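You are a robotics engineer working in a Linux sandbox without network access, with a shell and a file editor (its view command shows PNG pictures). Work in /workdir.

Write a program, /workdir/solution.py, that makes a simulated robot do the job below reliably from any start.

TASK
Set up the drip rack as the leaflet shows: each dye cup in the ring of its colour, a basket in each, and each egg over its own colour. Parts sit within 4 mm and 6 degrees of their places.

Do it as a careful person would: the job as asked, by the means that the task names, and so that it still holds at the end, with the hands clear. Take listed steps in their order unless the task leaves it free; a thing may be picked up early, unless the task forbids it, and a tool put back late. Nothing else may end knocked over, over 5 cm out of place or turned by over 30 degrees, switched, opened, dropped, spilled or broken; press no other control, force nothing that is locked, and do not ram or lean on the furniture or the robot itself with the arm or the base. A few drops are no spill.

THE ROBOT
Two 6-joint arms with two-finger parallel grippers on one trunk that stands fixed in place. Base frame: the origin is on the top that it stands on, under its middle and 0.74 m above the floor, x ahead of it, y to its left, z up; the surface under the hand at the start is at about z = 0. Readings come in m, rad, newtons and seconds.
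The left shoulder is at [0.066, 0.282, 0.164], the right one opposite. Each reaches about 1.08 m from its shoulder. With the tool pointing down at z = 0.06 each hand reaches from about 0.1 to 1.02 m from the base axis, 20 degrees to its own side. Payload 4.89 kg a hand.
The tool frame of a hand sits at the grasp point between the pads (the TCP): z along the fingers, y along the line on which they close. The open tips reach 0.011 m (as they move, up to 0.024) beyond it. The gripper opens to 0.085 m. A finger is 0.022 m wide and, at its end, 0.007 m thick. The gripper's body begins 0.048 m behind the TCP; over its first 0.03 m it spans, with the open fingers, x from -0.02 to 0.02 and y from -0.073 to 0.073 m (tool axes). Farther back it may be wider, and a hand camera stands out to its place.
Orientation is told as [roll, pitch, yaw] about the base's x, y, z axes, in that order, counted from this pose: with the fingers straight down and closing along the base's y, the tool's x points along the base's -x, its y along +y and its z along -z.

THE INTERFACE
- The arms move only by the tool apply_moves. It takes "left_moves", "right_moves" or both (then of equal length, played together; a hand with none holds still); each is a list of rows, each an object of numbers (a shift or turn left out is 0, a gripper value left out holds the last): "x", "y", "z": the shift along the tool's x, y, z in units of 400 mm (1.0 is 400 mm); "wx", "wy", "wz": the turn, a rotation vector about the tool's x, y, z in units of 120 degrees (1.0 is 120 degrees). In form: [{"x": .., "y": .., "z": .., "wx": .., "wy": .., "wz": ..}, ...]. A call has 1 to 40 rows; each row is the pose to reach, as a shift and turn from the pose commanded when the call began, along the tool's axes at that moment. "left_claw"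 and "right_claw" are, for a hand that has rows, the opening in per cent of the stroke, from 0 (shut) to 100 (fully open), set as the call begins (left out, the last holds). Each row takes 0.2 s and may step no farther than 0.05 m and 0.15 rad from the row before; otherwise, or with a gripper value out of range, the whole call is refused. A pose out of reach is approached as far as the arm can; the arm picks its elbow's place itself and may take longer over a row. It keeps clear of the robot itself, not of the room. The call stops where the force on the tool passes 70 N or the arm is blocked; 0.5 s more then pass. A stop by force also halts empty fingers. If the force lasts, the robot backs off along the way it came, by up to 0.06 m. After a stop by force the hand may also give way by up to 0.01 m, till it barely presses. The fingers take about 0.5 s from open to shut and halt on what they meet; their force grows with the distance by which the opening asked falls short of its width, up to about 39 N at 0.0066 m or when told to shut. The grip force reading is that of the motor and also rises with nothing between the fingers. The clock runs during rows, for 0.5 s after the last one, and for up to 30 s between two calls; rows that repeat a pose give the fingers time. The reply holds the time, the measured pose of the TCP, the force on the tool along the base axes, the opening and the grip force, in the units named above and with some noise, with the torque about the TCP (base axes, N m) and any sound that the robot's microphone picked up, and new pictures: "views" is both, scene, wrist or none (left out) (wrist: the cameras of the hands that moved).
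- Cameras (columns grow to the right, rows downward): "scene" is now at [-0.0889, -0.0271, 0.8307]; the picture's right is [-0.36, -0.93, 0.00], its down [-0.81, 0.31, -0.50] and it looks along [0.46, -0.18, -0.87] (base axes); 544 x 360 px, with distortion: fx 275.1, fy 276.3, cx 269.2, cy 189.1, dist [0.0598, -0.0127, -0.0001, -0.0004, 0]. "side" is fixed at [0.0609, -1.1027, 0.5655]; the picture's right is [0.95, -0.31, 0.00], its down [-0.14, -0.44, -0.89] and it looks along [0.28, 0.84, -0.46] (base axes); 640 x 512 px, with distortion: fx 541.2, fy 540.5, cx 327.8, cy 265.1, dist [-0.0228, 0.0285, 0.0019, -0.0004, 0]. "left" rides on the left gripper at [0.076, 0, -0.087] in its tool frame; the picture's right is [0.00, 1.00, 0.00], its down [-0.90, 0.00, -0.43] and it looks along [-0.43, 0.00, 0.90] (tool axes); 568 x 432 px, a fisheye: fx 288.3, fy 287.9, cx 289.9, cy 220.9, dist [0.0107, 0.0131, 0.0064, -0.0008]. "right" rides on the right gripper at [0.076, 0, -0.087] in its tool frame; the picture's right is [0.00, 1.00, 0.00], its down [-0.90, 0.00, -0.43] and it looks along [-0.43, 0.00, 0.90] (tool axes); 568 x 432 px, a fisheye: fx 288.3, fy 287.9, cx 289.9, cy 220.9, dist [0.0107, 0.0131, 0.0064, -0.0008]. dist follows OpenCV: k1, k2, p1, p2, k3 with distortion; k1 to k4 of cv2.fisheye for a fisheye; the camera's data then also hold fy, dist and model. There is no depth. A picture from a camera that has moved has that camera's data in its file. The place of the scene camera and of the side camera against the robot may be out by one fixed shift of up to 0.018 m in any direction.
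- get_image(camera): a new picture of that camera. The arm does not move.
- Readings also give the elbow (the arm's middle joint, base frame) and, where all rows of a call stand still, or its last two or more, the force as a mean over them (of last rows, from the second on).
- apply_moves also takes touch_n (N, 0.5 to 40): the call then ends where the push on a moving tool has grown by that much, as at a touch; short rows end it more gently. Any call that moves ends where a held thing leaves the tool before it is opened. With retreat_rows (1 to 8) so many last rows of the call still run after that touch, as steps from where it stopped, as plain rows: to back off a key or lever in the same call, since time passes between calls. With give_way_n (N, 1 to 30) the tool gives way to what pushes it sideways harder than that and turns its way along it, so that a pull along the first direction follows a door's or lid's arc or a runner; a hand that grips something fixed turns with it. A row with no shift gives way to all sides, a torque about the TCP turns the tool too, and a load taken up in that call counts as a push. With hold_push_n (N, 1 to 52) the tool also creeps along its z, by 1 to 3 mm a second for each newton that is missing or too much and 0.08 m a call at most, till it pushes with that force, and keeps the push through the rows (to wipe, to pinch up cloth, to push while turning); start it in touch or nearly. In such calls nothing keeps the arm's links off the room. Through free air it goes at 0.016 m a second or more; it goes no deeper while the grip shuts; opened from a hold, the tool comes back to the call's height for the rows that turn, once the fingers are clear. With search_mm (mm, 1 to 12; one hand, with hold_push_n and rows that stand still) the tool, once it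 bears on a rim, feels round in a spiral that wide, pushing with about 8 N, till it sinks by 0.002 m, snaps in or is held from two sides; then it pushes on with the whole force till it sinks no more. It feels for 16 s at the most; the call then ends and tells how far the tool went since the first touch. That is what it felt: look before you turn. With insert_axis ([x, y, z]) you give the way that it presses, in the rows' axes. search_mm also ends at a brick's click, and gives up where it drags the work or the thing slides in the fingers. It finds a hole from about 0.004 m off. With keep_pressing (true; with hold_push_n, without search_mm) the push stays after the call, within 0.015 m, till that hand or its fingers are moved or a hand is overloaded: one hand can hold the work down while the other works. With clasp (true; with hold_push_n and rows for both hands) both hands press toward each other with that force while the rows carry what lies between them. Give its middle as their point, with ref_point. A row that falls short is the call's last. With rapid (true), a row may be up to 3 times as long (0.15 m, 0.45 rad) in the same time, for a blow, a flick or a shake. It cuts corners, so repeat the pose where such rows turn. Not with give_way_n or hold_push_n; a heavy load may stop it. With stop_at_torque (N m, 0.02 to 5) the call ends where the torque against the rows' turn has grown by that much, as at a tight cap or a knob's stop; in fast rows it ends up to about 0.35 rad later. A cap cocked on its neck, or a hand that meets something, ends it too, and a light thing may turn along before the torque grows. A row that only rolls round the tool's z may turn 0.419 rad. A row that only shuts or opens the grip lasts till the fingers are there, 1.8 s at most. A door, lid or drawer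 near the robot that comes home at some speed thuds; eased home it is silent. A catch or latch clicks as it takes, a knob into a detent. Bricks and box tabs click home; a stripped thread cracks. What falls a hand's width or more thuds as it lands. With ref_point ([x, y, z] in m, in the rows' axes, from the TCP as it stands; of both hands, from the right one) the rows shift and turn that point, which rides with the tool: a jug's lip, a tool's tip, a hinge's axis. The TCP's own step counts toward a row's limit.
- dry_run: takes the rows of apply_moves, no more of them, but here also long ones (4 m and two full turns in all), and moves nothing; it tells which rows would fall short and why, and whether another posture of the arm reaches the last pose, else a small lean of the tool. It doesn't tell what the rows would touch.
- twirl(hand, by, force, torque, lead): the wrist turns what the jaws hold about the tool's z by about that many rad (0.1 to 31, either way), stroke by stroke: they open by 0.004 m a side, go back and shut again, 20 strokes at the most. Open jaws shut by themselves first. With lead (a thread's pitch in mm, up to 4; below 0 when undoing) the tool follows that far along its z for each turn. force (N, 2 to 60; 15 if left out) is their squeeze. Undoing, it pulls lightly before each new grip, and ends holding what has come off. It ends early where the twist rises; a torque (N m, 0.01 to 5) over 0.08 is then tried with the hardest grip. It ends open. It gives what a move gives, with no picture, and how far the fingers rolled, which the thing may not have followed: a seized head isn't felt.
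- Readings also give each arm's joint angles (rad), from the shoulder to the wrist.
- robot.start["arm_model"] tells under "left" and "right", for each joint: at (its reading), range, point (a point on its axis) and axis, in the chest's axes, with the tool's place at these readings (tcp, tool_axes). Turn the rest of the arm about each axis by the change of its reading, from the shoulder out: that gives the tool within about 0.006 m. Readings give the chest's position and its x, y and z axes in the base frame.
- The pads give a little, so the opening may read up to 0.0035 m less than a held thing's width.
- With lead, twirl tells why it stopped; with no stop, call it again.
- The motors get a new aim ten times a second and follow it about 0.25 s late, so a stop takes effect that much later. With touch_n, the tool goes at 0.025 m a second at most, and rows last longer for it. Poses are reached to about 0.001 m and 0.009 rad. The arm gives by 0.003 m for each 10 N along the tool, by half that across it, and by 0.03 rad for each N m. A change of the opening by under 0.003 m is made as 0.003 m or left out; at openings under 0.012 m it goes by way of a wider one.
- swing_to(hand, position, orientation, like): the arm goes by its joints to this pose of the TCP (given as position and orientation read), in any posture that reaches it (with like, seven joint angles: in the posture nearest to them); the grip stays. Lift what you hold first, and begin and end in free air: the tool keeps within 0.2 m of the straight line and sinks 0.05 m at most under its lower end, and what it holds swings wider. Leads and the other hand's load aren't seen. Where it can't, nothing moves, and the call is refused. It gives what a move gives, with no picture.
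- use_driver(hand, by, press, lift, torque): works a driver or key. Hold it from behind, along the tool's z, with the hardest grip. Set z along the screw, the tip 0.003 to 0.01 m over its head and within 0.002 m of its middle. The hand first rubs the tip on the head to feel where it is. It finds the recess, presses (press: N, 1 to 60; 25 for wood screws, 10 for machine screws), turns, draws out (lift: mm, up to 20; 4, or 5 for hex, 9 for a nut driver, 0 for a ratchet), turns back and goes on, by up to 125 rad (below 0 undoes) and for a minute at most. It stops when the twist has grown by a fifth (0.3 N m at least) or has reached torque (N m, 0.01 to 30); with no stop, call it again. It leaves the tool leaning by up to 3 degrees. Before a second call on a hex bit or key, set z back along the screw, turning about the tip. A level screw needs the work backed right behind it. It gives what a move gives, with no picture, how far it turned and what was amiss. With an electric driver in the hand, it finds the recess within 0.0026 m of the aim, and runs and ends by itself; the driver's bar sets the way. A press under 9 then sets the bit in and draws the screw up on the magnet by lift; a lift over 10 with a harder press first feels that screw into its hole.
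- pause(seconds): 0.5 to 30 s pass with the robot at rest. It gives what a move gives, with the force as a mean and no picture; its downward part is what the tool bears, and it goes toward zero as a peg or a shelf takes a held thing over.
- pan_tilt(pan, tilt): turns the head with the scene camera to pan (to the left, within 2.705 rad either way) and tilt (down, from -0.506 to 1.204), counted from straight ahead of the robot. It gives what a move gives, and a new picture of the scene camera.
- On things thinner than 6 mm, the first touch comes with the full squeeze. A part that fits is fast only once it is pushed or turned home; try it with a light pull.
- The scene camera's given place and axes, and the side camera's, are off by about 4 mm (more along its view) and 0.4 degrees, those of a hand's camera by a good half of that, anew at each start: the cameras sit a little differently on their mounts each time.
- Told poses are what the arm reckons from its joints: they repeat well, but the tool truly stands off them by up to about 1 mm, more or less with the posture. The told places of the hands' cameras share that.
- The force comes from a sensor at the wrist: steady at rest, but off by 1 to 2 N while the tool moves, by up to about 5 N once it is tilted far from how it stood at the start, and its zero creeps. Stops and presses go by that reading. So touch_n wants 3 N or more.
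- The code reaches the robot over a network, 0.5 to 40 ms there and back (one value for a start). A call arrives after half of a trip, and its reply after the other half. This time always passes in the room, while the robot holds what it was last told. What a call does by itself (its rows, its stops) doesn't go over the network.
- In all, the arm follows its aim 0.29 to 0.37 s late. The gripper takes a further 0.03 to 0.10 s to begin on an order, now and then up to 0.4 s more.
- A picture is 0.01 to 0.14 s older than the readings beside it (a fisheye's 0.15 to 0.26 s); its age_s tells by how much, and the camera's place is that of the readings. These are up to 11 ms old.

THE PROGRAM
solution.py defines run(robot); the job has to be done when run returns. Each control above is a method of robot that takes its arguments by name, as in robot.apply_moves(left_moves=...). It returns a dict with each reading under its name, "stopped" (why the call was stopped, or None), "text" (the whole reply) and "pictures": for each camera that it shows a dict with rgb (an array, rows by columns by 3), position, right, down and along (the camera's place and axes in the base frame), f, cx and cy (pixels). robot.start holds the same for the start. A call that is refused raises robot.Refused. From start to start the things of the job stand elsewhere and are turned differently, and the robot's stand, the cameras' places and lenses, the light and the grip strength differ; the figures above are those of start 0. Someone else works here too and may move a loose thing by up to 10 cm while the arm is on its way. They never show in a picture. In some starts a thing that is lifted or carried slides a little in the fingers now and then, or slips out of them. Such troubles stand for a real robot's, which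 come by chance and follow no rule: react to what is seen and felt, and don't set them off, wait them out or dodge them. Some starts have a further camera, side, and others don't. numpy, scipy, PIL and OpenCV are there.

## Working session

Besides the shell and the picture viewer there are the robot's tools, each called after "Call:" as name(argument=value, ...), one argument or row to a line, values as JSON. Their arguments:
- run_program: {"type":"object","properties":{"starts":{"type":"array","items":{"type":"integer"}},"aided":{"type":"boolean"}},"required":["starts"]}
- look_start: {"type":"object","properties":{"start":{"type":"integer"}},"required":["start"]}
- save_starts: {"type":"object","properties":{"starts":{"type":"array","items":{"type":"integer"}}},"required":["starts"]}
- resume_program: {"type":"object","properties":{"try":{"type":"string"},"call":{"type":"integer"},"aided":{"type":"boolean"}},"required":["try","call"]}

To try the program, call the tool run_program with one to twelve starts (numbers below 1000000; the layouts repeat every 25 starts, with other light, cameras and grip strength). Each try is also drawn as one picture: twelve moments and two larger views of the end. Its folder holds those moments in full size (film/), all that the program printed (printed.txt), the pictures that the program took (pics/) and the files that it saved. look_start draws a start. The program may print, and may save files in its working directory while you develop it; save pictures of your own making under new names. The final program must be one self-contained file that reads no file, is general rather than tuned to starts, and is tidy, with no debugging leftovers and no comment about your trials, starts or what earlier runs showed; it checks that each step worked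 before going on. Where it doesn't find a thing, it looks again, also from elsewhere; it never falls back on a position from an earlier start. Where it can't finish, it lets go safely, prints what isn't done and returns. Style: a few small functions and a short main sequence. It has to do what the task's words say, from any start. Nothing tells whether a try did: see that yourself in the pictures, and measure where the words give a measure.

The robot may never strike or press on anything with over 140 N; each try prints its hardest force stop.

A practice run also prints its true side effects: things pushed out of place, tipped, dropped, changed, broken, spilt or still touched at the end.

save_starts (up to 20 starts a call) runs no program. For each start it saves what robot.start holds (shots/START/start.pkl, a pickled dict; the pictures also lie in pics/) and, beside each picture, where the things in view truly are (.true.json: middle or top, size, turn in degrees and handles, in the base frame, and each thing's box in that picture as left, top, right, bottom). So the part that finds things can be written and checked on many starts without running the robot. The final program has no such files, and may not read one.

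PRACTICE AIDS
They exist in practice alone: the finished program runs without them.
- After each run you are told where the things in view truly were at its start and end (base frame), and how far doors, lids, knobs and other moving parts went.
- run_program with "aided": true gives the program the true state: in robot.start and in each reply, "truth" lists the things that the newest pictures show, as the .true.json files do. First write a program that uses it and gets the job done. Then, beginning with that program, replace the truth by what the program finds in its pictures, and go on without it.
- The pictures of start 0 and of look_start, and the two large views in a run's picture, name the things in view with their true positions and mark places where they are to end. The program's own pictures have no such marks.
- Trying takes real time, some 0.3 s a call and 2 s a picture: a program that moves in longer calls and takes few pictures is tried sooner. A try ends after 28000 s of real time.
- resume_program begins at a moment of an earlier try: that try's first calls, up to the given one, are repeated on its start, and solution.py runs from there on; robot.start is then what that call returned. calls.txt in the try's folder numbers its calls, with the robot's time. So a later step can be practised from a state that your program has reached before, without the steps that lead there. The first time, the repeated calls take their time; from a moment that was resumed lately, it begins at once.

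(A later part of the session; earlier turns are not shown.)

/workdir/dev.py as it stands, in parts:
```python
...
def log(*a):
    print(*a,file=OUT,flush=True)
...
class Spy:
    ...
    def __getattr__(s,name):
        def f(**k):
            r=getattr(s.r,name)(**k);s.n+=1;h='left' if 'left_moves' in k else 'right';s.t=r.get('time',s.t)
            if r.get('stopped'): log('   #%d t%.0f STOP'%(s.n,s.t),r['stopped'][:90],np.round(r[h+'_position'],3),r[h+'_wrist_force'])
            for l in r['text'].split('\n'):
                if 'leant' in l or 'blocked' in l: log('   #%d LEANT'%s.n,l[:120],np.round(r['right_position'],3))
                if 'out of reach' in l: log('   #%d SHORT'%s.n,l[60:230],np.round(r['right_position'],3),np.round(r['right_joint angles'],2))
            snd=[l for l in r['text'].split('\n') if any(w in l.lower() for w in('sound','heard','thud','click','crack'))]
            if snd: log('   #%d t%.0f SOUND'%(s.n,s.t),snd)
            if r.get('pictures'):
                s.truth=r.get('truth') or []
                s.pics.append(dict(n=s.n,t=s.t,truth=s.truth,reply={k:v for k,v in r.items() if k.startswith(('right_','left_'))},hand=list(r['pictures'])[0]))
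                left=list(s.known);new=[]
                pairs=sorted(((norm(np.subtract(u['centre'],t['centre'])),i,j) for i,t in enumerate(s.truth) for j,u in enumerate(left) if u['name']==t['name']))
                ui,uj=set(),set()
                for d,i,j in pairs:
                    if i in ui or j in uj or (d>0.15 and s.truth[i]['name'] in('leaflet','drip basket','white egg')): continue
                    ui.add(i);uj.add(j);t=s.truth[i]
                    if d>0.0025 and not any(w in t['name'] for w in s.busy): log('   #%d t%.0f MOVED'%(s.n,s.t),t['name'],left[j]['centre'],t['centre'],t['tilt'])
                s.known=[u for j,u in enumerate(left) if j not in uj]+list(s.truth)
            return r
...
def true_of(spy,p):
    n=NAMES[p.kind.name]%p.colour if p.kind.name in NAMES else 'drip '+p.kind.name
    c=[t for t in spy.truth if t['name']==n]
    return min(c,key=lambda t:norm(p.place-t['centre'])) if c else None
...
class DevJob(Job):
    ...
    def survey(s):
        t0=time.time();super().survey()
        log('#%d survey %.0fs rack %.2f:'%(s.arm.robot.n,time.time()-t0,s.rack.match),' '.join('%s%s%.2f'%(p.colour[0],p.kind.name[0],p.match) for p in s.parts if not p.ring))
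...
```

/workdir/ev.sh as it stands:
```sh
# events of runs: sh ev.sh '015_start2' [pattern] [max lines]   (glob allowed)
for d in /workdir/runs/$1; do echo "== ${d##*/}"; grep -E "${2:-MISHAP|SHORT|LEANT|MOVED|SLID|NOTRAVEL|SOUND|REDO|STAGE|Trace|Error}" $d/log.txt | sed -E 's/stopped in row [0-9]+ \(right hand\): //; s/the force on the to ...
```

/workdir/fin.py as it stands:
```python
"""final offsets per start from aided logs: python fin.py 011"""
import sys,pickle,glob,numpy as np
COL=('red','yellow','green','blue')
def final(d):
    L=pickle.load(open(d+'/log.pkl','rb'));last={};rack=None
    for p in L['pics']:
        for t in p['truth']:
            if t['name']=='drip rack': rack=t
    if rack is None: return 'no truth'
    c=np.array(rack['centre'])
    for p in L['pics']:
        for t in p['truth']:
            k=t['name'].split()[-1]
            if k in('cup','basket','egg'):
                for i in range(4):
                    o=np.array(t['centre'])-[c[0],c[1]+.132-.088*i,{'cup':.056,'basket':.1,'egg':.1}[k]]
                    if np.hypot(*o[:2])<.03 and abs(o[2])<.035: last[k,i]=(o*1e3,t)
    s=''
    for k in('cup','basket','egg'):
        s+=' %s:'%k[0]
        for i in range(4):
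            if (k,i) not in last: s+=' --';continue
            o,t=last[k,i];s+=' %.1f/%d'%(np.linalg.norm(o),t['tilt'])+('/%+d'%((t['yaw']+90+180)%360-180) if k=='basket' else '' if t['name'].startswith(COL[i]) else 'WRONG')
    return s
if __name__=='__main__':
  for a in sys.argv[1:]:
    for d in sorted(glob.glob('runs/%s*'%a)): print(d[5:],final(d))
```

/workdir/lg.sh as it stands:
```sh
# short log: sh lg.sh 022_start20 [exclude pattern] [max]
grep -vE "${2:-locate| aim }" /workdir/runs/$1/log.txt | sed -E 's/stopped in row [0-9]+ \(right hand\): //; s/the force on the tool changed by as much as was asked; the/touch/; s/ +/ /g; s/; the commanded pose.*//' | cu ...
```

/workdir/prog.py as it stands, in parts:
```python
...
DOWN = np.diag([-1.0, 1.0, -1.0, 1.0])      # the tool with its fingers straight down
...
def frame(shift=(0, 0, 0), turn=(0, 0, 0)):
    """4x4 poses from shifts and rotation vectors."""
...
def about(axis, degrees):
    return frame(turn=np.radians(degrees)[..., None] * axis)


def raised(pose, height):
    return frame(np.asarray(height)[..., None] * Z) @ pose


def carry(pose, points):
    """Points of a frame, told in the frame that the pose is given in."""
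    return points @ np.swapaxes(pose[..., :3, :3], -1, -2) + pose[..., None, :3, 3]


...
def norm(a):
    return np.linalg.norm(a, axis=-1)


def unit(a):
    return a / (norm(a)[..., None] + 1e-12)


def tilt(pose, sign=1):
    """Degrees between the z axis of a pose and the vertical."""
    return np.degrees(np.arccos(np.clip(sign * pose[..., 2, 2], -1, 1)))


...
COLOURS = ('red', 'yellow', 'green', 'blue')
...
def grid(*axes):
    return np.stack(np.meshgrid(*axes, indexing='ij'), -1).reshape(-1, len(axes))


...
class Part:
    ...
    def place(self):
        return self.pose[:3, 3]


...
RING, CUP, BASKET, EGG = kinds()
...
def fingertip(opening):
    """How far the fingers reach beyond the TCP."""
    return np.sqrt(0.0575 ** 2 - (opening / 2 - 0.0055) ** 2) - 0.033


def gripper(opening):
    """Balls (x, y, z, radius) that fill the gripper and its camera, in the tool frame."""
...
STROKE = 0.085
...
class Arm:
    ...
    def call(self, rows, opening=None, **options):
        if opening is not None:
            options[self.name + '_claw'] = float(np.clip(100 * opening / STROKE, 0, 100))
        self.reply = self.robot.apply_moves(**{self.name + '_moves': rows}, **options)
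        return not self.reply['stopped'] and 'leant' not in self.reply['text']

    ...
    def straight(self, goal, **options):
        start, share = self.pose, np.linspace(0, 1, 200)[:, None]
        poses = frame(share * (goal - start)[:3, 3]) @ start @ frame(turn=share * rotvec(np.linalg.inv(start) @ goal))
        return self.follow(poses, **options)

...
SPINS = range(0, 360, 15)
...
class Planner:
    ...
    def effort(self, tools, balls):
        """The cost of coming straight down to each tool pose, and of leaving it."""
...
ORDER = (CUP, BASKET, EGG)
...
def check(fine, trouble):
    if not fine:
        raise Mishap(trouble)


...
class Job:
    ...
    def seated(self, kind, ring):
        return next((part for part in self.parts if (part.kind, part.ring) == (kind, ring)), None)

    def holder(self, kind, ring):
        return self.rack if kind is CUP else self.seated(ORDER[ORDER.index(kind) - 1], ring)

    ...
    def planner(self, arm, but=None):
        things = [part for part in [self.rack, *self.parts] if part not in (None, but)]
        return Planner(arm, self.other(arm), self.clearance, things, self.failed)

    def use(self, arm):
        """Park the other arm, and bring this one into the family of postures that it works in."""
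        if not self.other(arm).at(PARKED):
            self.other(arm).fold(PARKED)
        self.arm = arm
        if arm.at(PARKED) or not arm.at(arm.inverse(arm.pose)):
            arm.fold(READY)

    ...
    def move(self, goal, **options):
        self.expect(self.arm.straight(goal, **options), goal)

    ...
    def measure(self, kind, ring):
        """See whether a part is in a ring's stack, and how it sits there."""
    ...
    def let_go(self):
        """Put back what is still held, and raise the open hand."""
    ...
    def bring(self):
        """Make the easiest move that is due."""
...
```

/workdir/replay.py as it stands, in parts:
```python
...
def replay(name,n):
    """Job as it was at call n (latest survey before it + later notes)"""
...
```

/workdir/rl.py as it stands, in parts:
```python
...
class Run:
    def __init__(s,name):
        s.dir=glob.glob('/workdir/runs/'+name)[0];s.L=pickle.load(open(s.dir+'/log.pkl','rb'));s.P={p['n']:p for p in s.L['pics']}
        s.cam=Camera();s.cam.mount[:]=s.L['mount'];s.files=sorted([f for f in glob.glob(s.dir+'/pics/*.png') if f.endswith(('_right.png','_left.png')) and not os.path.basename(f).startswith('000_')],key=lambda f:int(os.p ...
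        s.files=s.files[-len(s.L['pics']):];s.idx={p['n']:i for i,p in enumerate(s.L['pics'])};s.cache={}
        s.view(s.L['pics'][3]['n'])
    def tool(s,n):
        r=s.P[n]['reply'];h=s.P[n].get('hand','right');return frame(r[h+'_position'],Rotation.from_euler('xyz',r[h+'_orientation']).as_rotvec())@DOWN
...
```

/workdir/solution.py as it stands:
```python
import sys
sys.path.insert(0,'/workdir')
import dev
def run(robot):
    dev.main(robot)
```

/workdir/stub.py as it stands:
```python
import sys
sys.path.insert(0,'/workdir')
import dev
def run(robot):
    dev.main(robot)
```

```bash
cd /workdir; python fin.py 023; sh ev.sh '023_*' "MISHAP|SHORT|LEANT|MOVED|SLID|SOUND|REDO|Trace|Error|END" 14
```

```text
023_start700  c: 1.0/0 1.0/0 1.4/0 0.0/0 b: 1.4/0/+0 0.0/0/+2 1.4/0/+2 1.4/0/-1 e: 1.4/3 0.0/1 1.4/1 1.4/2
023_start703  c: 1.0/0 1.0/0 1.0/0 1.0/0 b: 1.0/0/+1 2.0/0/-2 1.0/0/-1 1.0/0/-2 e: 1.0/1 2.0/3 1.0/1 1.0/2
023_start704  c: 0.0/0 1.0/0 1.0/0 -- b: -- -- -- -- e: -- -- -- --
023_start707  c: 1.4/0 1.0/0 1.0/0 1.4/0 b: 1.0/0/+0 0.0/0/+1 1.0/0/-2 1.0/0/+1 e: 1.4/2 1.0/3 1.0/2 1.0/1
023_start708  c: 1.0/0 1.4/0 1.4/0 1.0/0 b: 1.4/0/+1 1.4/0/-1 1.4/0/+1 2.2/0/+0 e: 1.4/4 2.2/3 1.0/3 2.2/4
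023_start709  c: 1.4/0 1.0/0 1.4/0 1.4/0 b: 3.2/0/-2 1.0/0/-1 1.4/0/-2 2.2/0/+1 e: 2.2/1 1.4/2 1.4/2 2.2/2
023_start711  c: 1.4/0 1.4/0 1.0/0 1.0/0 b: 2.0/0/-4 1.4/0/+0 1.4/0/+1 1.0/0/+1 e: 2.0/1 1.4/2 1.4/1 1.0/0
023_start713  c: 1.0/0 0.0/0 0.0/0 1.0/0 b: 1.0/0/+0 0.0/0/-2 1.4/0/+0 1.0/0/+1 e: 1.0/2 0.0/3 1.4/2 1.4/2
023_start724  c: 1.0/0 1.4/0 0.0/0 1.4/0 b: 2.0/0/-3 1.0/0/+2 1.0/0/-2 1.4/0/-2 e: 2.0/1 1.0/2 0.0/6 1.4/2
== 023_start700
 #157 MISHAP the white basket has gone
#407 t888 plan blue egg at [ 0.417 -0.336 0.101] -> blue REDO cost 5.4 grip (0.002, 0, 0) lean 0
END calls 584 t 1242 rss 300 MB cpu 141 s
== 023_start703
#293 t663 plan blue egg at [ 0.416 -0.437 0.101] -> blue REDO cost 5.3 grip (0.002, 0, 0) lean 0
#316 t712 plan blue egg at [ 0.415 -0.437 0.101] -> blue REDO cost 5.2 grip (0.002, 0, 0) lean 0
END calls 608 t 1289 rss 296 MB cpu 135 s
== 023_start704
 #53 t118 SOUND ['heard: thud']
 #53 MISHAP something is in the way
 #212 MISHAP a part is not in sight
 #253 MISHAP a part is not in sight
 #294 MISHAP a part is not in sight
 #335 MISHAP a part is not in sight
 #376 MISHAP a part is not in sight
 #417 MISHAP a part is not in sight
 #458 MISHAP a part is not in sight
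 #499 MISHAP a part is not in sight
 #540 MISHAP a part is not in sight
 #581 MISHAP a part is not in sight
 #622 MISHAP a part is not in sight
END calls 625 t 1371 rss 296 MB cpu 218 s
== 023_start707
#217 t510 plan white basket at [ 0.419 -0.17 0.097] -> red REDO cost 2.5 grip (0.009, 0, 45) lean 0
#350 t802 plan blue egg at [ 0.417 -0.438 0.101] -> blue REDO cost 5.6 grip (0.002, 0, 0) lean 0
#476 t1062 plan green egg at [ 0.417 -0.346 0.101] -> green REDO cost 5.6 grip (0.002, 0, 0) lean 0
#499 t1109 plan green egg at [ 0.418 -0.346 0.101] -> green REDO cost 5.4 grip (0.002, 0, 0) lean 0
#522 t1156 plan green egg at [ 0.418 -0.349 0.101] -> green REDO cost 5.6 grip (0.002, 0, 0) lean 0
END calls 549 t 1210 rss 302 MB cpu 113 s
== 023_start708
 #58 MISHAP something is in the way
 #104 MISHAP something is in the way
 #352 MISHAP something is in the way
 #359 t782 MOVED drip basket [0.133, -0.821, 0.026] [0.129, -0.822, 0.026] 0
#554 t1220 plan green egg at [ 0.42 -0.651 0.1 ] -> green REDO cost 5.5 grip (0.002, 0, 0) lean 0
#577 t1270 plan green egg at [ 0.418 -0.649 0.101] -> green REDO cost 5.3 grip (0.002, 0, 0) lean 0
 #659 load red egg m0.88 err [0.8 1.3 0.4] tilt 93.5/89 dyaw 6.1 | held err [-2.4 0.3 9.5] tilt 89.8/89 dyaw 7.2 gap 41.3 F6 SLID
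#678 t1483 plan red egg at [ 0.419 -0.473 0.101] -> red REDO cost 5.3 grip (0.002, 0, 0) lean 0
#701 t1532 plan red egg at [ 0.417 -0.473 0.101] -> red REDO cost 5.2 grip (0.002, 0, 0) lean 0
#724 t1579 plan red egg at [ 0.417 -0.473 0.101] -> red REDO cost 5.2 grip (0.002, 0, 0) lean 0
#853 t1849 plan blue egg at [ 0.416 -0.735 0.101] -> blue REDO cost 5.2 grip (0.002, 0, 0) lean 0
#876 t1897 plan blue egg at [ 0.416 -0.734 0.101] -> blue REDO cost 5.2 grip (0.002, 0, 0) lean 0
END calls 903 t 1950 rss 303 MB cpu 247 s
== 023_start709
 #136 MISHAP the blue cup has gone
 #532 load blue egg m0.92 err [ 1.8 -0.4 -2. ] tilt 91.1/90 dyaw -1.0 | held err [-1.5 -0.1 0.1] tilt 90.2/90 dyaw 0.1 gap 41.9 F14 SLID
 #599 t1288 MOVED drip basket [0.418, -0.239, 0.1] [0.419, -0.235, 0.1] 0
#606 t1309 plan blue egg at [ 0.419 -0.235 0.101] -> blue REDO cost 5.2 grip (0.002, 0, 0) lean 0
END calls 633 t 1364 rss 301 MB cpu 162 s
== 023_start711
 #105 MISHAP the green cup has gone
#536 t1213 plan red egg at [0.417 0.025 0.101] -> red REDO cost 5.1 grip (0.002, 0, 0) lean 0
#560 t1267 plan red egg at [0.416 0.024 0.101] -> red REDO cost 5.3 grip (0.002, 0, 0) lean 0
END calls 664 t 1489 rss 295 MB cpu 164 s
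== 023_start713
 #47 MISHAP the blue cup has gone
#247 t564 plan white basket at [ 0.416 -0.474 0.097] -> red REDO cost 2.5 grip (0.009, 0, 75) lean 0
#404 t912 plan green egg at [ 0.416 -0.648 0.101] -> green REDO cost 5.2 grip (0.002, 0, 0) lean 0
#429 t972 plan green egg at [ 0.416 -0.65 0.101] -> green REDO cost 5.2 grip (0.002, 0, 0) lean 0
 #464 load red egg m0.88 err [0.4 0.8 1.3] tilt 4.6/2 | held err [-2.1 -2.7 1.4] tilt 0.3/2 gap 41.5 F12 SLID
#637 t1422 plan blue egg at [ 0.416 -0.736 0.101] -> blue REDO cost 5.1 grip (0.002, 0, 0) lean 0
#660 t1471 plan blue egg at [ 0.416 -0.736 0.101] -> blue REDO cost 5.1 grip (0.002, 0, 0) lean 0
END calls 687 t 1527 rss 300 MB cpu 166 s
== 023_start724
 #48 MISHAP the green cup has gone
 #117 load yellow cup m0.63 err [-1.5 0. 3.9] tilt 0.2/0 | held err [0.6 0.1 0.5] tilt 0.0/0 gap 67.7 F18 SLID
 #400 t871 MOVED drip basket [0.367, -0.237, 0.1] [0.37, -0.237, 0.1] 0
#407 t891 plan blue egg at [ 0.372 -0.237 0.101] -> blue REDO cost 5.4 grip (0.002, 0, 0) lean 0
#600 t1274 plan green egg at [ 0.372 -0.15 0.1 ] -> green REDO cost 5.4 grip (0.002, 0, 0) lean 0
 #616 t1302 MOVED drip basket [0.369, -0.151, 0.1] [0.367, -0.148, 0.1] 0
#623 t1322 plan green egg at [ 0.367 -0.149 0.101] -> green REDO cost 5.1 grip (0.002, 0, 0) lean 0
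END calls 651 t 1382 rss 303 MB cpu 146 s
```

```bash
cd /workdir; sh lg.sh 023_start704 " aim " 12; echo; sh lg.sh 023_start724 "locate" 300 | tail -22; echo;  sh lg.sh 023_start708 " aim " 300 | grep -B4 "in the way"; python eggs.py 023 | tail -70
```

```text
#43 survey 199s rack 0.93: rc0.73 yc0.78 gc0.68 bc0.72 re0.96 ye0.80 ge0.90 be0.86 wb0.88 wb0.87 wb0.86 wb0.85
#43 t84 plan blue cup at [0.547 0.076 0.037] -> blue cost 0.0 grip (0.017, 0, 0) lean 0
 #45 locate blue cup m0.81 err [-0.6 -0.8 -0.5] tilt 0.0/0 
 #47 locate blue cup m0.62 err [-0.3 -1. -0.5] tilt 0.0/0 
 #47 grip blue cup m0.72 err [-0.3 -1. -0.5] tilt 0.0/0 
 #52 load blue cup m0.55 err [-0.6 -0.7 0.1] tilt 1.0/1 | held err [-0.5 0.7 0.6] tilt 0.4/1 gap 66.4 F18
 #53 t118 STOP the held thing left the tool
 #53 t118 SOUND ['heard: thud']
 #53 NOTRAVEL something is in the way [ 0.42 -0.44 0.24]
 #53 MISHAP something is in the way
 #95 seen red cup m0.08 err [ 314.6 -198.8 19.9] tilt 0.0/0 red E0.81 views 4
 #105 seen yellow cup m0.14 err [ 90.8 -265.6 19. ] tilt 0.0/0 yellow E0.41 views 4

 #529 load green egg m0.87 err [ 2.7 -0.8 -2.4] tilt 89.9/90 dyaw 1.0 | held err [ 1.4 0. -0.1] tilt 89.8/90 dyaw 0.9 gap 42.1 F9
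 aim 0.4 drop 0
#572 survey 73s rack 0.92: ge0.88
#572 t1209 plan green egg at [0.16 0.116 0.021] -> green cost 4.4 grip (0.006, -45, 0) lean 45
 #576 grip green egg m0.88 err [-0.6 -0.6 0.5] tilt 90.0/90 dyaw -0.8 
 #581 load green egg m0.98 err [ 0. -1.2 0.8] tilt 89.9/90 dyaw 0.1 | held err [0.2 0.1 0.4] tilt 89.8/90 dyaw -0.7 gap 41.8 F8
 #584 load green egg m0.85 err [ 0. -1.4 0.8] tilt 0.5/0 | held err [ 0.6 -0.5 0.2] tilt 0.1/0 gap 41.8 F9
 #586 load green egg m0.82 err [ 0.4 -0.8 0.7] tilt 0.1/0 | held err [ 1.2 -0.1 0.3] tilt 0.1/0 gap 41.8 F9
 aim 6.1 drop 7
 #600 seen green egg m0.70 err [ 0.7 -1.3 0.4] tilt 19.5/20 green E3.25 views 4
#600 t1274 plan green egg at [ 0.372 -0.15 0.1 ] -> green REDO cost 5.4 grip (0.002, 0, 0) lean 0
 #604 grip green egg m0.70 err [ 0.7 -1.3 0.4] tilt 19.5/20 
 #609 load green egg m0.82 err [ 0.1 -1. 1.5] tilt 19.9/21 | held err [-0.3 -0.1 1.2] tilt 19.5/21 gap 42.1 F9
 aim 6.5 drop 7
 #616 t1302 MOVED drip basket [0.369, -0.151, 0.1] [0.367, -0.148, 0.1] 0
 #623 seen green egg m0.70 err [ 0.2 -0.7 0.9] tilt 4.2/4 green E0.70 views 4
#623 t1322 plan green egg at [ 0.367 -0.149 0.101] -> green REDO cost 5.1 grip (0.002, 0, 0) lean 0
 #628 grip green egg m0.70 err [ 0.2 -0.7 0.9] tilt 4.2/4 
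 #633 load green egg m0.76 err [ 0.5 -1.5 1. ] tilt 5.4/5 | held err [ 0.6 -0.8 1.3] tilt 4.2/5 gap 41.8 F11
 aim 2.3 drop 5
 #647 seen green egg m0.72 err [-0.1 -0.2 0.9] tilt 4.7/6 green E0.79 views 4
END calls 651 t 1382 rss 303 MB cpu 146 s

 #52 locate blue cup m0.76 err [ 0. 0.8 -0.5] tilt 0.0/0 
 #54 locate blue cup m0.68 err [-0.3 1. -0.5] tilt 0.0/0 
 #54 grip blue cup m0.69 err [-0.3 1. -0.5] tilt 0.0/0 
 #58 t130 STOP the held thing left the tool
 #58 MISHAP something is in the way
--
 #98 locate yellow cup m0.87 err [ 0. 1. -0.5] tilt 0.0/0 
 #100 locate yellow cup m0.73 err [ 0.1 1.2 -0.5] tilt 0.0/0 
 #100 grip yellow cup m0.74 err [ 0.1 1.2 -0.5] tilt 0.0/0 
 #104 t228 STOP the held thing left the tool
 #104 MISHAP something is in the way
--
 #346 locate blue cup m0.88 err [ 0.7 -0. -0.5] tilt 85.0/85 
 #348 locate blue cup m0.65 err [-0.6 0.6 -0.5] tilt 85.0/85 
 #348 grip blue cup m0.85 err [-0.6 0.6 -0.5] tilt 85.0/85 
 #352 t767 STOP the held thing left the tool
 #352 MISHAP something is in the way
023_start700   0.006, -60   30 | seen 0.1 1.1 true 0 | seenerr  0.2  0.6  0.5 helderr -0.4 -0.3  0.6 | drop 7  | => 2.4/2
023_start700   0.006, 45    45 | seen 1.9 0.6 true 2 | seenerr  1.0 -0.3  0.5 helderr -0.7 -0.1  0.2 | drop 7  | => 14.5/15
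023_start700 R 0.002, 0      0 | seen 15.1 true 15 | seenerr  0.9  0.4 -0.3 helderr  0.7 -0.4  0.0 | drop 5  | => 2.0/2
023_start700   0.006, 60    30 | seen 1.3 0.9 true 1 | seenerr  0.8  0.2  1.0 helderr -1.0 -0.2  0.9 | drop 7  | => 0.3/1
023_start700   0.006, 45    45 | seen 2.0 1.3 true 0 | seenerr  1.5 -0.1 -0.4 helderr  0.3 -0.1  0.1 | drop 7  | => 0.8/1
023_start703   0.006, -45   45 | seen 0.9 0.8 true 2 | seenerr -1.4  0.3  0.4 helderr -0.5  0.5 -1.7 | drop 7  | => 5.0/5
023_start703 R 0.002, 0      0 | seen 5.3 true 5 | seenerr  0.4  0.0 -0.1 helderr -0.7 -0.6  1.3 | drop 5  | => 4.8/4
023_start703 R 0.002, 0      0 | seen 5.6 true 4 | seenerr -0.2  0.2  0.2 helderr -0.7 -0.5  1.7 | drop 5  | => 2.2/2
023_start703   0.006, -45   45 | seen 1.6 1.7 true 1 | seenerr -0.2 -1.0  1.2 helderr  0.0 -0.3 -0.4 | drop 7  | => 1.2/1
023_start703   0.006, -45   45 | seen 0.3 0.3 true 2 | seenerr -0.8 -0.3  0.5 helderr -1.9  1.2 -1.1 | drop 7  | => 1.9/3
023_start703   0.006, 45    45 | seen 1.2 0.7 true 0 | seenerr -0.7 -0.7  0.5 helderr -0.9  0.9 -1.1 | drop 7  | => 0.6/1
023_start707   0.006, 15    15 | seen 2.4 2.9 true 1 | seenerr  0.0  1.4  0.4 helderr  0.6 -0.5  1.0 | drop 7  | => 0.7/1
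023_start707   0.006, 45    45 | seen 2.8 1.3 true 0 | seenerr -0.5  1.7 -0.0 helderr  0.1  0.0 -1.8 | drop 7  | => 21.3/21
023_start707 R 0.002, 0      0 | seen 22.0 true 22 | seenerr  1.1  0.7 -0.7 helderr -0.7  0.8  1.5 | drop 12  | => 0.6/1
023_start707   0.006, 60    30 | seen 3.3 4.3 true 1 | seenerr  1.1  0.8  1.4 helderr -0.0 -0.4 -1.4 | drop 7  | => 2.5/3
023_start707   0.006, -45   45 | seen 0.5 0.5 true 1 | seenerr  0.4  1.2  0.5 helderr -0.5  1.0  2.7 | drop 7  | => 14.0/14
023_start707 R 0.002, 0      0 | seen 16.5 true 14 | seenerr -0.0  1.0 -0.2 helderr  0.0 -0.1  1.2 | drop 5  | => 5.0/5
023_start707 R 0.002, 0      0 | seen 9.9 true 6 | seenerr  1.1  1.2 -0.1 helderr -0.1  0.4  1.6 | drop 5  | => 11.3/12
023_start707 R 0.002, 0      0 | seen 14.2 true 13 | seenerr  2.2  2.4 -1.5 helderr  0.8  1.0  0.8 | drop 7  | => 2.1/2
023_start708   0.006, -45   45 | seen 2.8 2.7 true 3 | seenerr  1.0  1.2  0.2 helderr  0.4  0.3 -0.8 | drop 7  | => 14.2/14
023_start708 R 0.002, 0      0 | seen 15.2 true 15 | seenerr  1.1  1.5 -0.6 helderr  1.0  0.5  0.7 | drop 7  | => 4.2/5
023_start708 R 0.002, 0      0 | seen 6.1 true 4 | seenerr  0.5  1.0  0.1 helderr  1.2  0.1  0.5 | drop 5  | => 1.6/3
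023_start708   0.006, 45    45 | seen 0.6 1.0 true 5 | seenerr  0.9  0.8  0.5 helderr  1.0 -1.5 -1.0 | drop 5  | => 3.8/4
023_start708 R 0.002, 0      0 | seen 3.8 true 4 | seenerr  0.4  0.7  1.2 helderr  0.0 -0.1  1.5 | drop 5  | => 4.3/4
023_start708 R 0.002, 0      0 | seen 5.8 true 4 | seenerr  1.0  0.7 -0.2 helderr -0.1  0.9  0.8 | drop 5  | => 4.9/5
023_start708 R 0.002, 0      0 | seen 5.4 true 5 | seenerr  0.0  0.4  0.2 helderr -0.0 -0.4  0.9 | drop 5  | => 4.2/4
023_start708   0.006, 15    15 | seen 1.9 3.4 true 2 | seenerr  0.7  0.6  0.0 helderr  1.3  0.1 -0.2 | drop 7  | => 2.1/3
023_start708   0.006, -60   30 | seen 0.7 0.4 true 0 | seenerr -0.1  0.8  0.9 helderr -0.6 -0.4 -0.2 | drop 7  | => 6.9/6
023_start708 R 0.002, 0      0 | seen 8.9 true 5 | seenerr  1.5  1.5 -0.7 helderr  1.1  0.1  0.8 | drop 5  | => 5.1/5
023_start708 R 0.002, 0      0 | seen 4.7 true 5 | seenerr  0.2  1.1  0.1 helderr  0.7  0.2  0.5 | drop 5  | => 3.8/4
023_start709   0.006, -45   45 | seen 0.6 0.9 true 1 | seenerr  0.8 -0.9  1.1 helderr -0.1 -0.2  0.2 | drop 7  | => 2.0/2
023_start709   0.006, 45    45 | seen 1.9 1.6 true 1 | seenerr  0.7 -1.0  0.4 helderr -0.5  0.0 -0.6 | drop 7  | => 1.2/1
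023_start709   0.006, -45   45 | seen 0.4 0.5 true 1 | seenerr  0.5 -0.5  1.3 helderr -1.3 -0.3  1.0 | drop 7  | => 1.5/1
023_start709   0.006, 45    45 | seen 2.3 0.2 true 1 | seenerr  1.2 -1.0 -0.9 helderr -0.4  0.5 -1.5 | drop 7  | => 5.1/5
023_start709 R 0.002, 0      0 | seen 6.3 true 6 | seenerr  1.2  0.5 -0.9 helderr -0.2  0.4  0.7 | drop 5  | => 2.6/2
023_start711   0.006, -60   30 | seen 1.0 1.6 true 0 | seenerr -0.1 -0.5  0.8 helderr -0.1 -0.4  0.2 | drop 7  | => 1.2/2
023_start711   0.006, 45    45 | seen 1.7 1.3 true 1 | seenerr -1.3  0.4  7.5 helderr -0.9  0.4 -0.3 | drop 7  | => 1.0/1
023_start711   0.006, -60   30 | seen 0.4 0.3 true 0 | seenerr -0.1 -0.4  0.1 helderr -0.6  0.1 -0.3 | drop 7  | => 6.1/6
023_start711 R 0.002, 0      0 | seen 6.2 true 7 | seenerr  0.5  0.0  0.4 helderr  0.1  0.3  0.7 | drop 5  | => 7.9/8
023_start711 R 0.002, 0      0 | seen 8.9 true 8 | seenerr  0.5 -1.1  0.4 helderr  0.6 -1.0  0.5 | drop 5  | => 0.9/1
023_start711   0.006, 45    45 | seen 1.4 0.5 true 1 | seenerr  0.9 -0.6  0.8 helderr -0.9  0.7  0.2 | drop 7  | => 0.4/0
023_start713   0.006, -60   30 | seen 1.6 1.2 true 1 | seenerr -0.4  0.5  0.3 helderr -0.2 -0.2 -1.1 | drop 7  | => 4.3/4
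023_start713 R 0.002, 0      0 | seen 3.5 true 4 | seenerr -0.8  1.1  0.1 helderr -1.2  0.7  1.0 | drop 5  | => 7.5/7
023_start713 R 0.002, 0      0 | seen 7.4 true 8 | seenerr -0.1  0.1  0.7 helderr  0.1  0.1  0.8 | drop 5  | => 1.7/2
023_start713   0.006, 60    30 | seen 4.6 0.6 true 2 | seenerr  0.7  0.6  0.0 helderr  0.4  0.5  0.7 | drop 7  | => 2.6/2
023_start713   0.006, 60    30 | seen 2.2 3.3 true 1 | seenerr  0.0  1.3  0.7 helderr -0.8  0.1  1.3 | drop 7  | => 3.1/3
023_start713   0.006, -60   30 | seen 0.3 0.5 true 0 | seenerr -1.2  0.3  0.8 helderr -0.9 -0.4  0.6 | drop 7  | => 5.5/5
023_start713 R 0.002, 0      0 | seen 6.2 true 5 | seenerr  0.3  0.7 -0.1 helderr -0.0 -0.7  1.0 | drop 5  | => 4.3/5
023_start713 R 0.002, 0      0 | seen 5.9 true 6 | seenerr  0.2  1.3 -0.5 helderr  0.4  0.2  2.3 | drop 5  | => 2.4/2
023_start724   0.006, 60    30 | seen 1.5 1.5 true 0 | seenerr  0.3 -0.3  1.2 helderr -1.1  0.2  0.1 | drop 7  | => 1.3/1
023_start724   0.006, 45    45 | seen 2.3 0.6 true 2 | seenerr -0.5 -0.7  0.3 helderr  0.7 -0.4 -0.6 | drop 7  | => 20.4/20
023_start724 R 0.002, 0      0 | seen 20.1 true 21 | seenerr  0.8 -0.4 -0.5 helderr  0.2  0.5  0.6 | drop 7  | => 1.1/1
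023_start724   0.006, -45   45 | seen 1.1 0.4 true 1 | seenerr -0.3 -0.7  1.3 helderr -1.4  0.2  0.8 | drop 7  | => 1.3/1
023_start724   0.006, -45   45 | seen 0.5 0.1 true 0 | seenerr  0.4 -0.8  0.7 helderr  1.2 -0.1  0.3 | drop 7  | => 19.5/20
023_start724 R 0.002, 0      0 | seen 19.9 true 21 | seenerr  0.1 -1.0  1.5 helderr -0.3 -0.1  1.2 | drop 7  | => 4.2/4
023_start724 R 0.002, 0      0 | seen 5.4 true 5 | seenerr  0.5 -1.5  1.0 helderr  0.6 -0.8  1.3 | drop 5  | => 4.7/6
```

View /workdir/runs/023_start704/film.png

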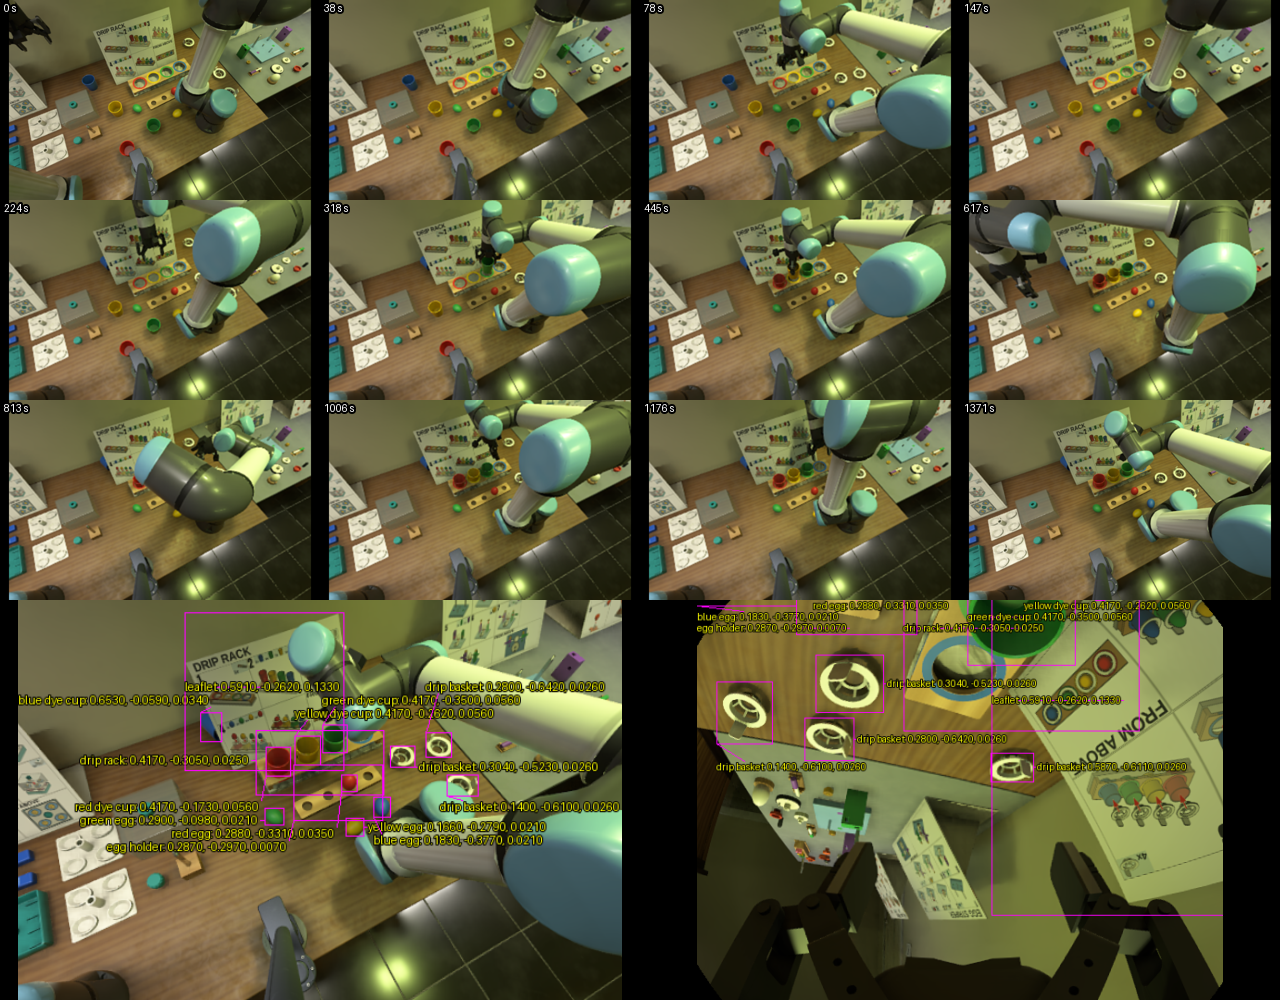

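```bash
cd /workdir && cat > t46.py <<'E'
from rl import *
import sys
rows=[]
for d in sorted(glob.glob('runs/%s_*'%sys.argv[1])):
    L=pickle.load(open(d+'/log.pkl','rb'));P=L['pics'];last=None;before=None
    for p in P:
        for w,k,col,pose,load,ring in p.get('notes',[]):
            if k!='egg': continue
            if w=='grip': before=pose
            if w=='load': last=p,load,col
            if w=='seen' and last:
                q,load,col=last;r=q['reply'];tool=frame(r['right_position'],Rotation.from_euler('xyz',r['right_orientation']).as_rotvec())@DOWN
                e=[t for t in q['truth'] if t['name']==col+' egg'][0];near=lambda T,c:min([t for t in T if t['name']=='drip basket'],key=lambda t:norm(np.subtract(t['centre'],c)[:2]))
                b=near(q['truth'],pose[:3,3]);b2=near(p['truth'],pose[:3,3]);e2=[t for t in p['truth'] if t['name']==col+' egg'][0]
                y=tool[:3,1];x=np.cross(y,-Z)
                if tilt(tool,-1)>10 and x@tool[:3,2]<0: x,y=-x,-y
                H=np.c_[x,y];off=(np.subtract(e['centre'],b['centre']))@H*1e3;mv=np.subtract(b2['centre'],b['centre'])@H*1e3
                T=np.degrees(pose[:3,2]@H);B=np.degrees(before[:3,2]@H)
                rows.append((tilt(before)<30,round(tilt(tool,-1)/15),e2['tilt'],'%s %-6s lean %2.0f az %4.0f | off %5.1f %5.1f h %4.1f | before %s | after %5.1f %5.1f /%2d | basket moved %4.1f %4.1f'%(d[-3:],col,tilt(tool,-1),np.degrees(np.arctan2(x[1],x[0])),*off,(e['centre'][2]-.1505)*1e3,'%5.1f %5.1f'%tuple(B) if tilt(before)<30 else '',*T,e2['tilt'],*mv)));last=None
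for r in sorted(rows): print(r[-1])
E
python t46.py 023
```

```text
711 blue   lean 45 az  -30 | off   1.9   0.9 h  6.5 | before  | after   0.2  -0.0 / 0 | basket moved -0.9  0.5
700 green  lean 45 az  -30 | off   0.4  -1.5 h  6.5 | before  | after   0.7  -0.1 / 1 | basket moved -0.5 -0.9
703 green  lean 45 az  -45 | off   1.4  -0.5 h  8.5 | before  | after  -0.5  -0.8 / 1 | basket moved  0.0  0.0
703 red    lean 45 az  -30 | off  -0.9   0.3 h  6.5 | before  | after  -0.0   1.0 / 1 | basket moved  0.0  0.0
709 red    lean 45 az   30 | off   0.9   0.6 h  5.5 | before  | after  -1.2  -0.8 / 1 | basket moved  0.9  0.5
709 yellow lean 45 az  -30 | off   2.2  -0.6 h  7.5 | before  | after   0.2   0.6 / 1 | basket moved -0.5 -0.9
711 green  lean 45 az  -45 | off   2.1  -0.6 h  6.5 | before  | after   0.1  -0.9 / 1 | basket moved  0.7 -0.7
724 red    lean 45 az   15 | off   1.9   0.4 h  6.5 | before  | after  -0.8  -1.2 / 1 | basket moved -1.7 -1.5
709 green  lean 45 az  -30 | off   0.5   0.6 h  6.5 | before  | after   2.0  -0.5 / 2 | basket moved -0.9  0.5
703 yellow lean 45 az  -30 | off   1.4   0.6 h  7.5 | before  | after   1.8  -0.5 / 3 | basket moved  0.0  0.0
708 red    lean 49 az   60 | off   1.7   0.0 h  5.5 | before  | after  -2.5   3.9 / 4 | basket moved -0.9  0.5
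703 blue   lean 45 az   45 | off  -0.7   0.9 h  8.5 | before  | after   4.3  -2.3 / 5 | basket moved -0.7  0.7
709 blue   lean 45 az  -45 | off   1.4   0.1 h  7.5 | before  | after  -4.9  -1.3 / 5 | basket moved -2.1 -3.5
707 green  lean 45 az  -45 | off   0.7  -0.8 h  4.5 | before  | after  -9.2  10.3 /14 | basket moved  0.7 -0.7
708 green  lean 45 az   45 | off   0.7  -0.9 h  7.5 | before  | after   1.5  13.8 /14 | basket moved -0.0  1.4
700 blue   lean 45 az  -45 | off   0.7  -2.2 h  6.5 | before  | after -10.2  10.0 /15 | basket moved -0.7  0.7
724 blue   lean 46 az  150 | off   0.4  -1.4 h  6.5 | before  | after -15.4  12.8 /20 | basket moved -2.6  1.5
724 green  lean 45 az  150 | off   0.4  -1.6 h  6.5 | before  | after -13.3  13.4 /20 | basket moved -0.9  0.5
707 blue   lean 45 az  150 | off   1.0   2.7 h  8.5 | before  | after   1.4 -19.9 /21 | basket moved  0.4 -1.4
700 yellow lean 60 az  -15 | off   0.7  -1.1 h  5.5 | before  | after   0.1  -0.2 / 1 | basket moved -1.9  0.5
724 yellow lean 60 az   15 | off   0.5   2.2 h  6.5 | before  | after  -0.3   1.3 / 1 | basket moved -1.0 -0.3
700 red    lean 60 az  -45 | off   0.0  -1.2 h  5.5 | before  | after  -1.5  -1.6 / 2 | basket moved -0.7  0.7
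711 yellow lean 60 az  -45 | off   1.4  -0.1 h  6.5 | before  | after   1.1   0.4 / 2 | basket moved  0.0  0.0
713 red    lean 65 az   45 | off  -0.7  -0.5 h  5.5 | before  | after  -2.6   0.1 / 2 | basket moved  0.0  0.0
707 yellow lean 60 az  -30 | off  -1.0  -1.4 h  8.5 | before  | after   2.5   0.1 / 3 | basket moved -0.9  0.5
713 yellow lean 60 az   45 | off   0.7  -0.5 h  5.5 | before  | after  -2.5   2.0 / 3 | basket moved  0.0  0.0
713 green  lean 60 az   45 | off   0.0  -0.1 h  7.5 | before  | after   2.1   3.7 / 4 | basket moved  0.0  0.0
713 blue   lean 60 az   15 | off   1.2  -0.6 h  5.5 | before  | after  -2.4  -4.9 / 5 | basket moved  0.0  0.0
708 blue   lean 60 az   16 | off   2.2  -0.2 h  6.5 | before  | after  -5.3  -4.2 / 6 | basket moved -0.3  1.0
711 red    lean 60 az  -45 | off   1.4  -0.1 h  6.5 | before  | after  -4.7  -3.9 / 6 | basket moved -0.0  1.4
707 blue   lean  0 az  150 | off   0.7  -3.0 h -1.5 | before   1.3 -21.0 | after   0.6  -0.3 / 1 | basket moved  0.9 -0.5
711 red    lean  0 az  -45 | off  -0.7   0.7 h -0.5 | before  -4.4   6.5 | after   0.8  -0.3 / 1 | basket moved  0.0  0.0
724 blue   lean  0 az -150 | off  -2.6  -1.1 h -0.5 | before -18.8  -6.4 | after  -1.0   0.2 / 1 | basket moved  0.9  0.5
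700 blue   lean  0 az -180 | off   2.0   0.2 h -0.5 | before  14.4   0.3 | after   0.1  -1.7 / 2 | basket moved  0.0  0.0
703 blue   lean  0 az -135 | off   0.0  -0.2 h -0.5 | before  -0.9   4.4 | after  -1.9   0.8 / 2 | basket moved  0.0  0.0
707 green  lean  0 az -150 | off   1.0  -1.9 h -0.5 | before   6.4  -9.5 | after   1.8   0.8 / 2 | basket moved  0.0  0.0
709 blue   lean  0 az -150 | off   0.0   0.0 h -0.5 | before  -0.0   5.1 | after  -0.4   2.5 / 2 | basket moved  0.0  0.0
713 blue   lean  0 az -135 | off   0.0  -0.3 h -2.5 | before  -1.6   3.6 | after  -0.3   1.9 / 2 | basket moved -0.7 -0.7
713 green  lean  0 az  135 | off  -0.7  -0.6 h -0.5 | before  -5.1  -5.4 | after  -0.7  -1.4 / 2 | basket moved -0.7 -0.7
708 green  lean  0 az -150 | off   0.4   1.5 h -0.5 | before  -0.4   4.4 | after  -0.1   1.8 / 3 | basket moved  0.0  0.0
703 blue   lean  1 az -150 | off   0.4   1.7 h -0.5 | before  -3.5   3.9 | after   0.3   5.1 / 4 | basket moved  0.0  0.0
708 blue   lean  0 az  180 | off   0.0   0.8 h -0.5 | before  -2.4   4.2 | after  -3.2   1.8 / 4 | basket moved  0.0  0.0
708 red    lean  0 az  135 | off   0.0   0.2 h -0.5 | before   0.7  -4.6 | after   0.2  -3.9 / 4 | basket moved -0.7  0.7
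708 red    lean  0 az  135 | off   0.0  -0.2 h -1.5 | before  -3.4  -2.0 | after   1.0  -4.4 / 4 | basket moved  0.7 -0.7
724 green  lean  0 az -135 | off  -2.8  -1.2 h -1.5 | before -16.7  -9.1 | after  -4.1   1.4 / 4 | basket moved -0.7  3.5
707 green  lean  0 az -180 | off   1.0   0.8 h -0.5 | before  13.9  -1.1 | after   2.9  -4.3 / 5 | basket moved  0.0  0.0
708 blue   lean  0 az -135 | off   0.0   1.7 h -0.5 | before   2.5   6.7 | after  -4.9   1.7 / 5 | basket moved  0.0  0.0
708 green  lean  0 az -135 | off   0.0  -1.4 h -0.5 | before  -1.5 -14.0 | after  -1.5   3.9 / 5 | basket moved  0.0  0.0
708 red    lean  0 az  135 | off   0.7  -0.8 h -0.5 | before   1.0  -4.3 | after   0.7  -5.0 / 5 | basket moved  0.0  0.0
713 blue   lean  0 az -135 | off   0.0   1.5 h -0.5 | before  -0.4   5.6 | after  -1.6   4.1 / 5 | basket moved  0.0  0.0
724 green  lean  0 az  -45 | off  -0.7  -0.9 h -1.5 | before  -1.1  -4.2 | after   2.4  -4.2 / 6 | basket moved  0.0  0.0
713 green  lean  0 az  -30 | off   0.9  -0.5 h -0.5 | before   4.2  -1.1 | after   3.5   6.6 / 7 | basket moved  0.5  0.9
711 red    lean  0 az -150 | off   0.0  -0.1 h -0.5 | before  -2.5   5.4 | after   7.4   2.5 / 8 | basket moved  0.0  0.0
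707 green  lean  0 az  180 | off   0.0   0.0 h -0.5 | before   2.9  -4.1 | after   0.9 -11.2 /12 | basket moved  0.0 -1.0
707 red    lean 15 az  135 | off   1.4   1.2 h  6.5 | before  -0.0  -0.2 | after   0.3   0.4 / 1 | basket moved  0.0  0.0
708 yellow lean 15 az   29 | off  -0.9  -0.3 h  6.5 | before  -0.0   0.2 | after  -0.5  -1.8 / 3 | basket moved -1.4  0.4
```

```bash
cd /workdir
cat > exp5.py <<'E'
"""practice only: turning an egg in its seat"""
from dev import *
import dev
class J(DevJob):
    def todo(s):
        return next(([(k,s.only)] for k in ORDER if not s.seated(k,s.only)),[])
    def straighten(s,egg,axis,lift,sink,margin,squeeze):
        ball=egg.place+EGG.pivot*egg.pose[:3,2]
        turn=unit(np.cross(egg.pose[:3,2],axis))*np.arccos(np.clip(egg.pose[:3,2]@axis,-1,1))
        spins,ups=grid(SPINS,np.arange(-.002,.0081,.001)).T
        firsts=frame(egg.place+ups[:,None]*egg.pose[:3,2],-turn/2)@about(Z,spins)@DOWN@frame(-fingertip(.042)*Z)
        rock=frame(ball,turn)@frame(-ball);lasts=rock@firsts
        balls=np.r_[gripper(.054),gripper(.042)[:6],gripper(.042)[:6]*[1,-1,1,1]];pl=s.planner(s.arm,egg)
        low=np.min([(carry(t,balls[:,:3])[...,2]-balls[:,3]).min(1) for t in(firsts,lasts)],0)-s.holder(EGG,egg.ring).place[2]
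        cost=np.maximum(pl.effort(firsts,balls),pl.effort(lasts,balls))+np.where(low<margin,np.inf,0)+ups/.001
        b=np.argmin(cost);check(cost[b]<np.inf,'no room');first=firsts[b]
        s.travel(raised(first,.06));s.move(raised(first,.02),opening=.054,step=.02)
        s.arm.straight(first,step=.005,touch_n=5)
        at=s.arm.pose;s.arm.call([{}]*4,.042-squeeze);gap,force=s.arm.gap,s.arm.reply['right_grip_force']
        last=rock@at;share=np.linspace(0,1,100)
        way=raised(frame(ball,share[:,None]*turn)@frame(-ball)@at,lift*np.minimum(1,np.minimum(share,1-share)*4)-sink*share**4)
        s.arm.call(s.arm.rows(np.r_[way[9::10],way[-1:]]));end=s.arm.pose;F=s.arm.reply['right_wrist_force']
        s.arm.call([{}]*4,.054);s.move(raised(end,.05),step=.015);s.move(raised(end,.1),opening=STROKE)
        return dict(first=first,at=at,last=last,end=end,up=ups[b],gap=gap,force=force,F=F)
def main(robot):
    dev.OUT=open('log.txt','w');spy=Spy(robot);j=J(spy);out=[]
    rng=np.random.default_rng(int(abs(robot.start['right_position'][0])*1e5));j.only=COLOURS[rng.integers(4)]
    while spy.n<660:
        try:
            j.use(j.right);j.survey()
            while spy.n<660:
                if j.todo() or tilt(j.seated(EGG,j.only).pose)>30:
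                    if not j.todo(): break
                    j.bring();continue
                egg=j.seated(EGG,j.only);spy.busy=('egg',);t=tilt(egg.pose);a=rng.uniform(0,2*np.pi)
                want=0 if t>3 else rng.choice([5,6,8,15])
                axis=np.r_[np.sin(np.radians(want))*np.array([np.cos(a),np.sin(a)]),np.cos(np.radians(want))]
                lift,sink=[(0,0),(.002,0),(.002,.0007)][rng.integers(3)];margin=rng.choice([.0012,.003]);squeeze=rng.choice([.0035,.006])
                r=j.straighten(egg,axis,lift,sink,margin,squeeze);j.parts.remove(egg);j.measure(EGG,j.only);new=j.seated(EGG,j.only)
                if new:
                    out.append(dict(r,before=egg.pose,axis=axis,after=new.pose,lift=lift,sink=sink,margin=margin,squeeze=squeeze,true=true_of(spy,new),n=spy.n))
                    log('TRIAL %.1f -> want %d got %.1f/%d'%(t,want,tilt(new.pose),out[-1]['true']['tilt']),lift,sink,margin,squeeze,'up %.0f gap %.1f F%.0f'%(r['up']*1e3,r['gap']*1e3,r['force']))
                    pickle.dump(out,open('trials.pkl','wb'))
            break
        except (Mishap,robot.Refused) as e: log('MISHAP',e);j.let_go()
    log('END',spy.n)
E
sed 's/dev/exp5/g' stub.py > solution.py
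cat > t47.py <<'E'
from replay import *
import exp5,dev,sys
dev.OUT=sys.stdout
j,r=replay('023_start700',584);j.__class__=exp5.J
class A(Exception): pass
def travel(g): print(g.round(3));raise A
j.travel=travel
for t,az in((5,0),(5,90),(20,0),(20,90),(20,45)):
    egg=j.seated(EGG,'yellow');ball=egg.place+EGG.pivot*egg.pose[:3,2];egg.pose=frame(ball)@about(Z,az)@about(Y,t)@about(Z,-az)@frame(-EGG.pivot*Z)
    try: j.straighten(egg,Z,0,0,.0012,.0035)
    except A: pass
    except Mishap as e: print(t,az,e)
E
python t47.py
```

```text
[[-0.999  0.    -0.044  0.419]
 [ 0.     1.     0.    -0.16 ]
 [ 0.044  0.    -0.999  0.181]
 [ 0.     0.     0.     1.   ]]
[[-0.707 -0.707 -0.     0.418]
 [-0.706  0.706 -0.044 -0.159]
 [ 0.031 -0.031 -0.999  0.182]
 [ 0.     0.     0.     1.   ]]
[[-0.985  0.    -0.174  0.425]
 [ 0.     1.     0.    -0.16 ]
 [ 0.174  0.    -0.985  0.183]
 [ 0.     0.     0.     1.   ]]
[[-0.707 -0.707 -0.     0.418]
 [-0.696  0.696 -0.174 -0.153]
 [ 0.123 -0.123 -0.985  0.185]
 [ 0.     0.     0.     1.   ]]
[[-0.856 -0.503 -0.123  0.423]
 [-0.49   0.863 -0.123 -0.155]
 [ 0.168 -0.045 -0.985  0.184]
 [ 0.     0.     0.     1.   ]]
```

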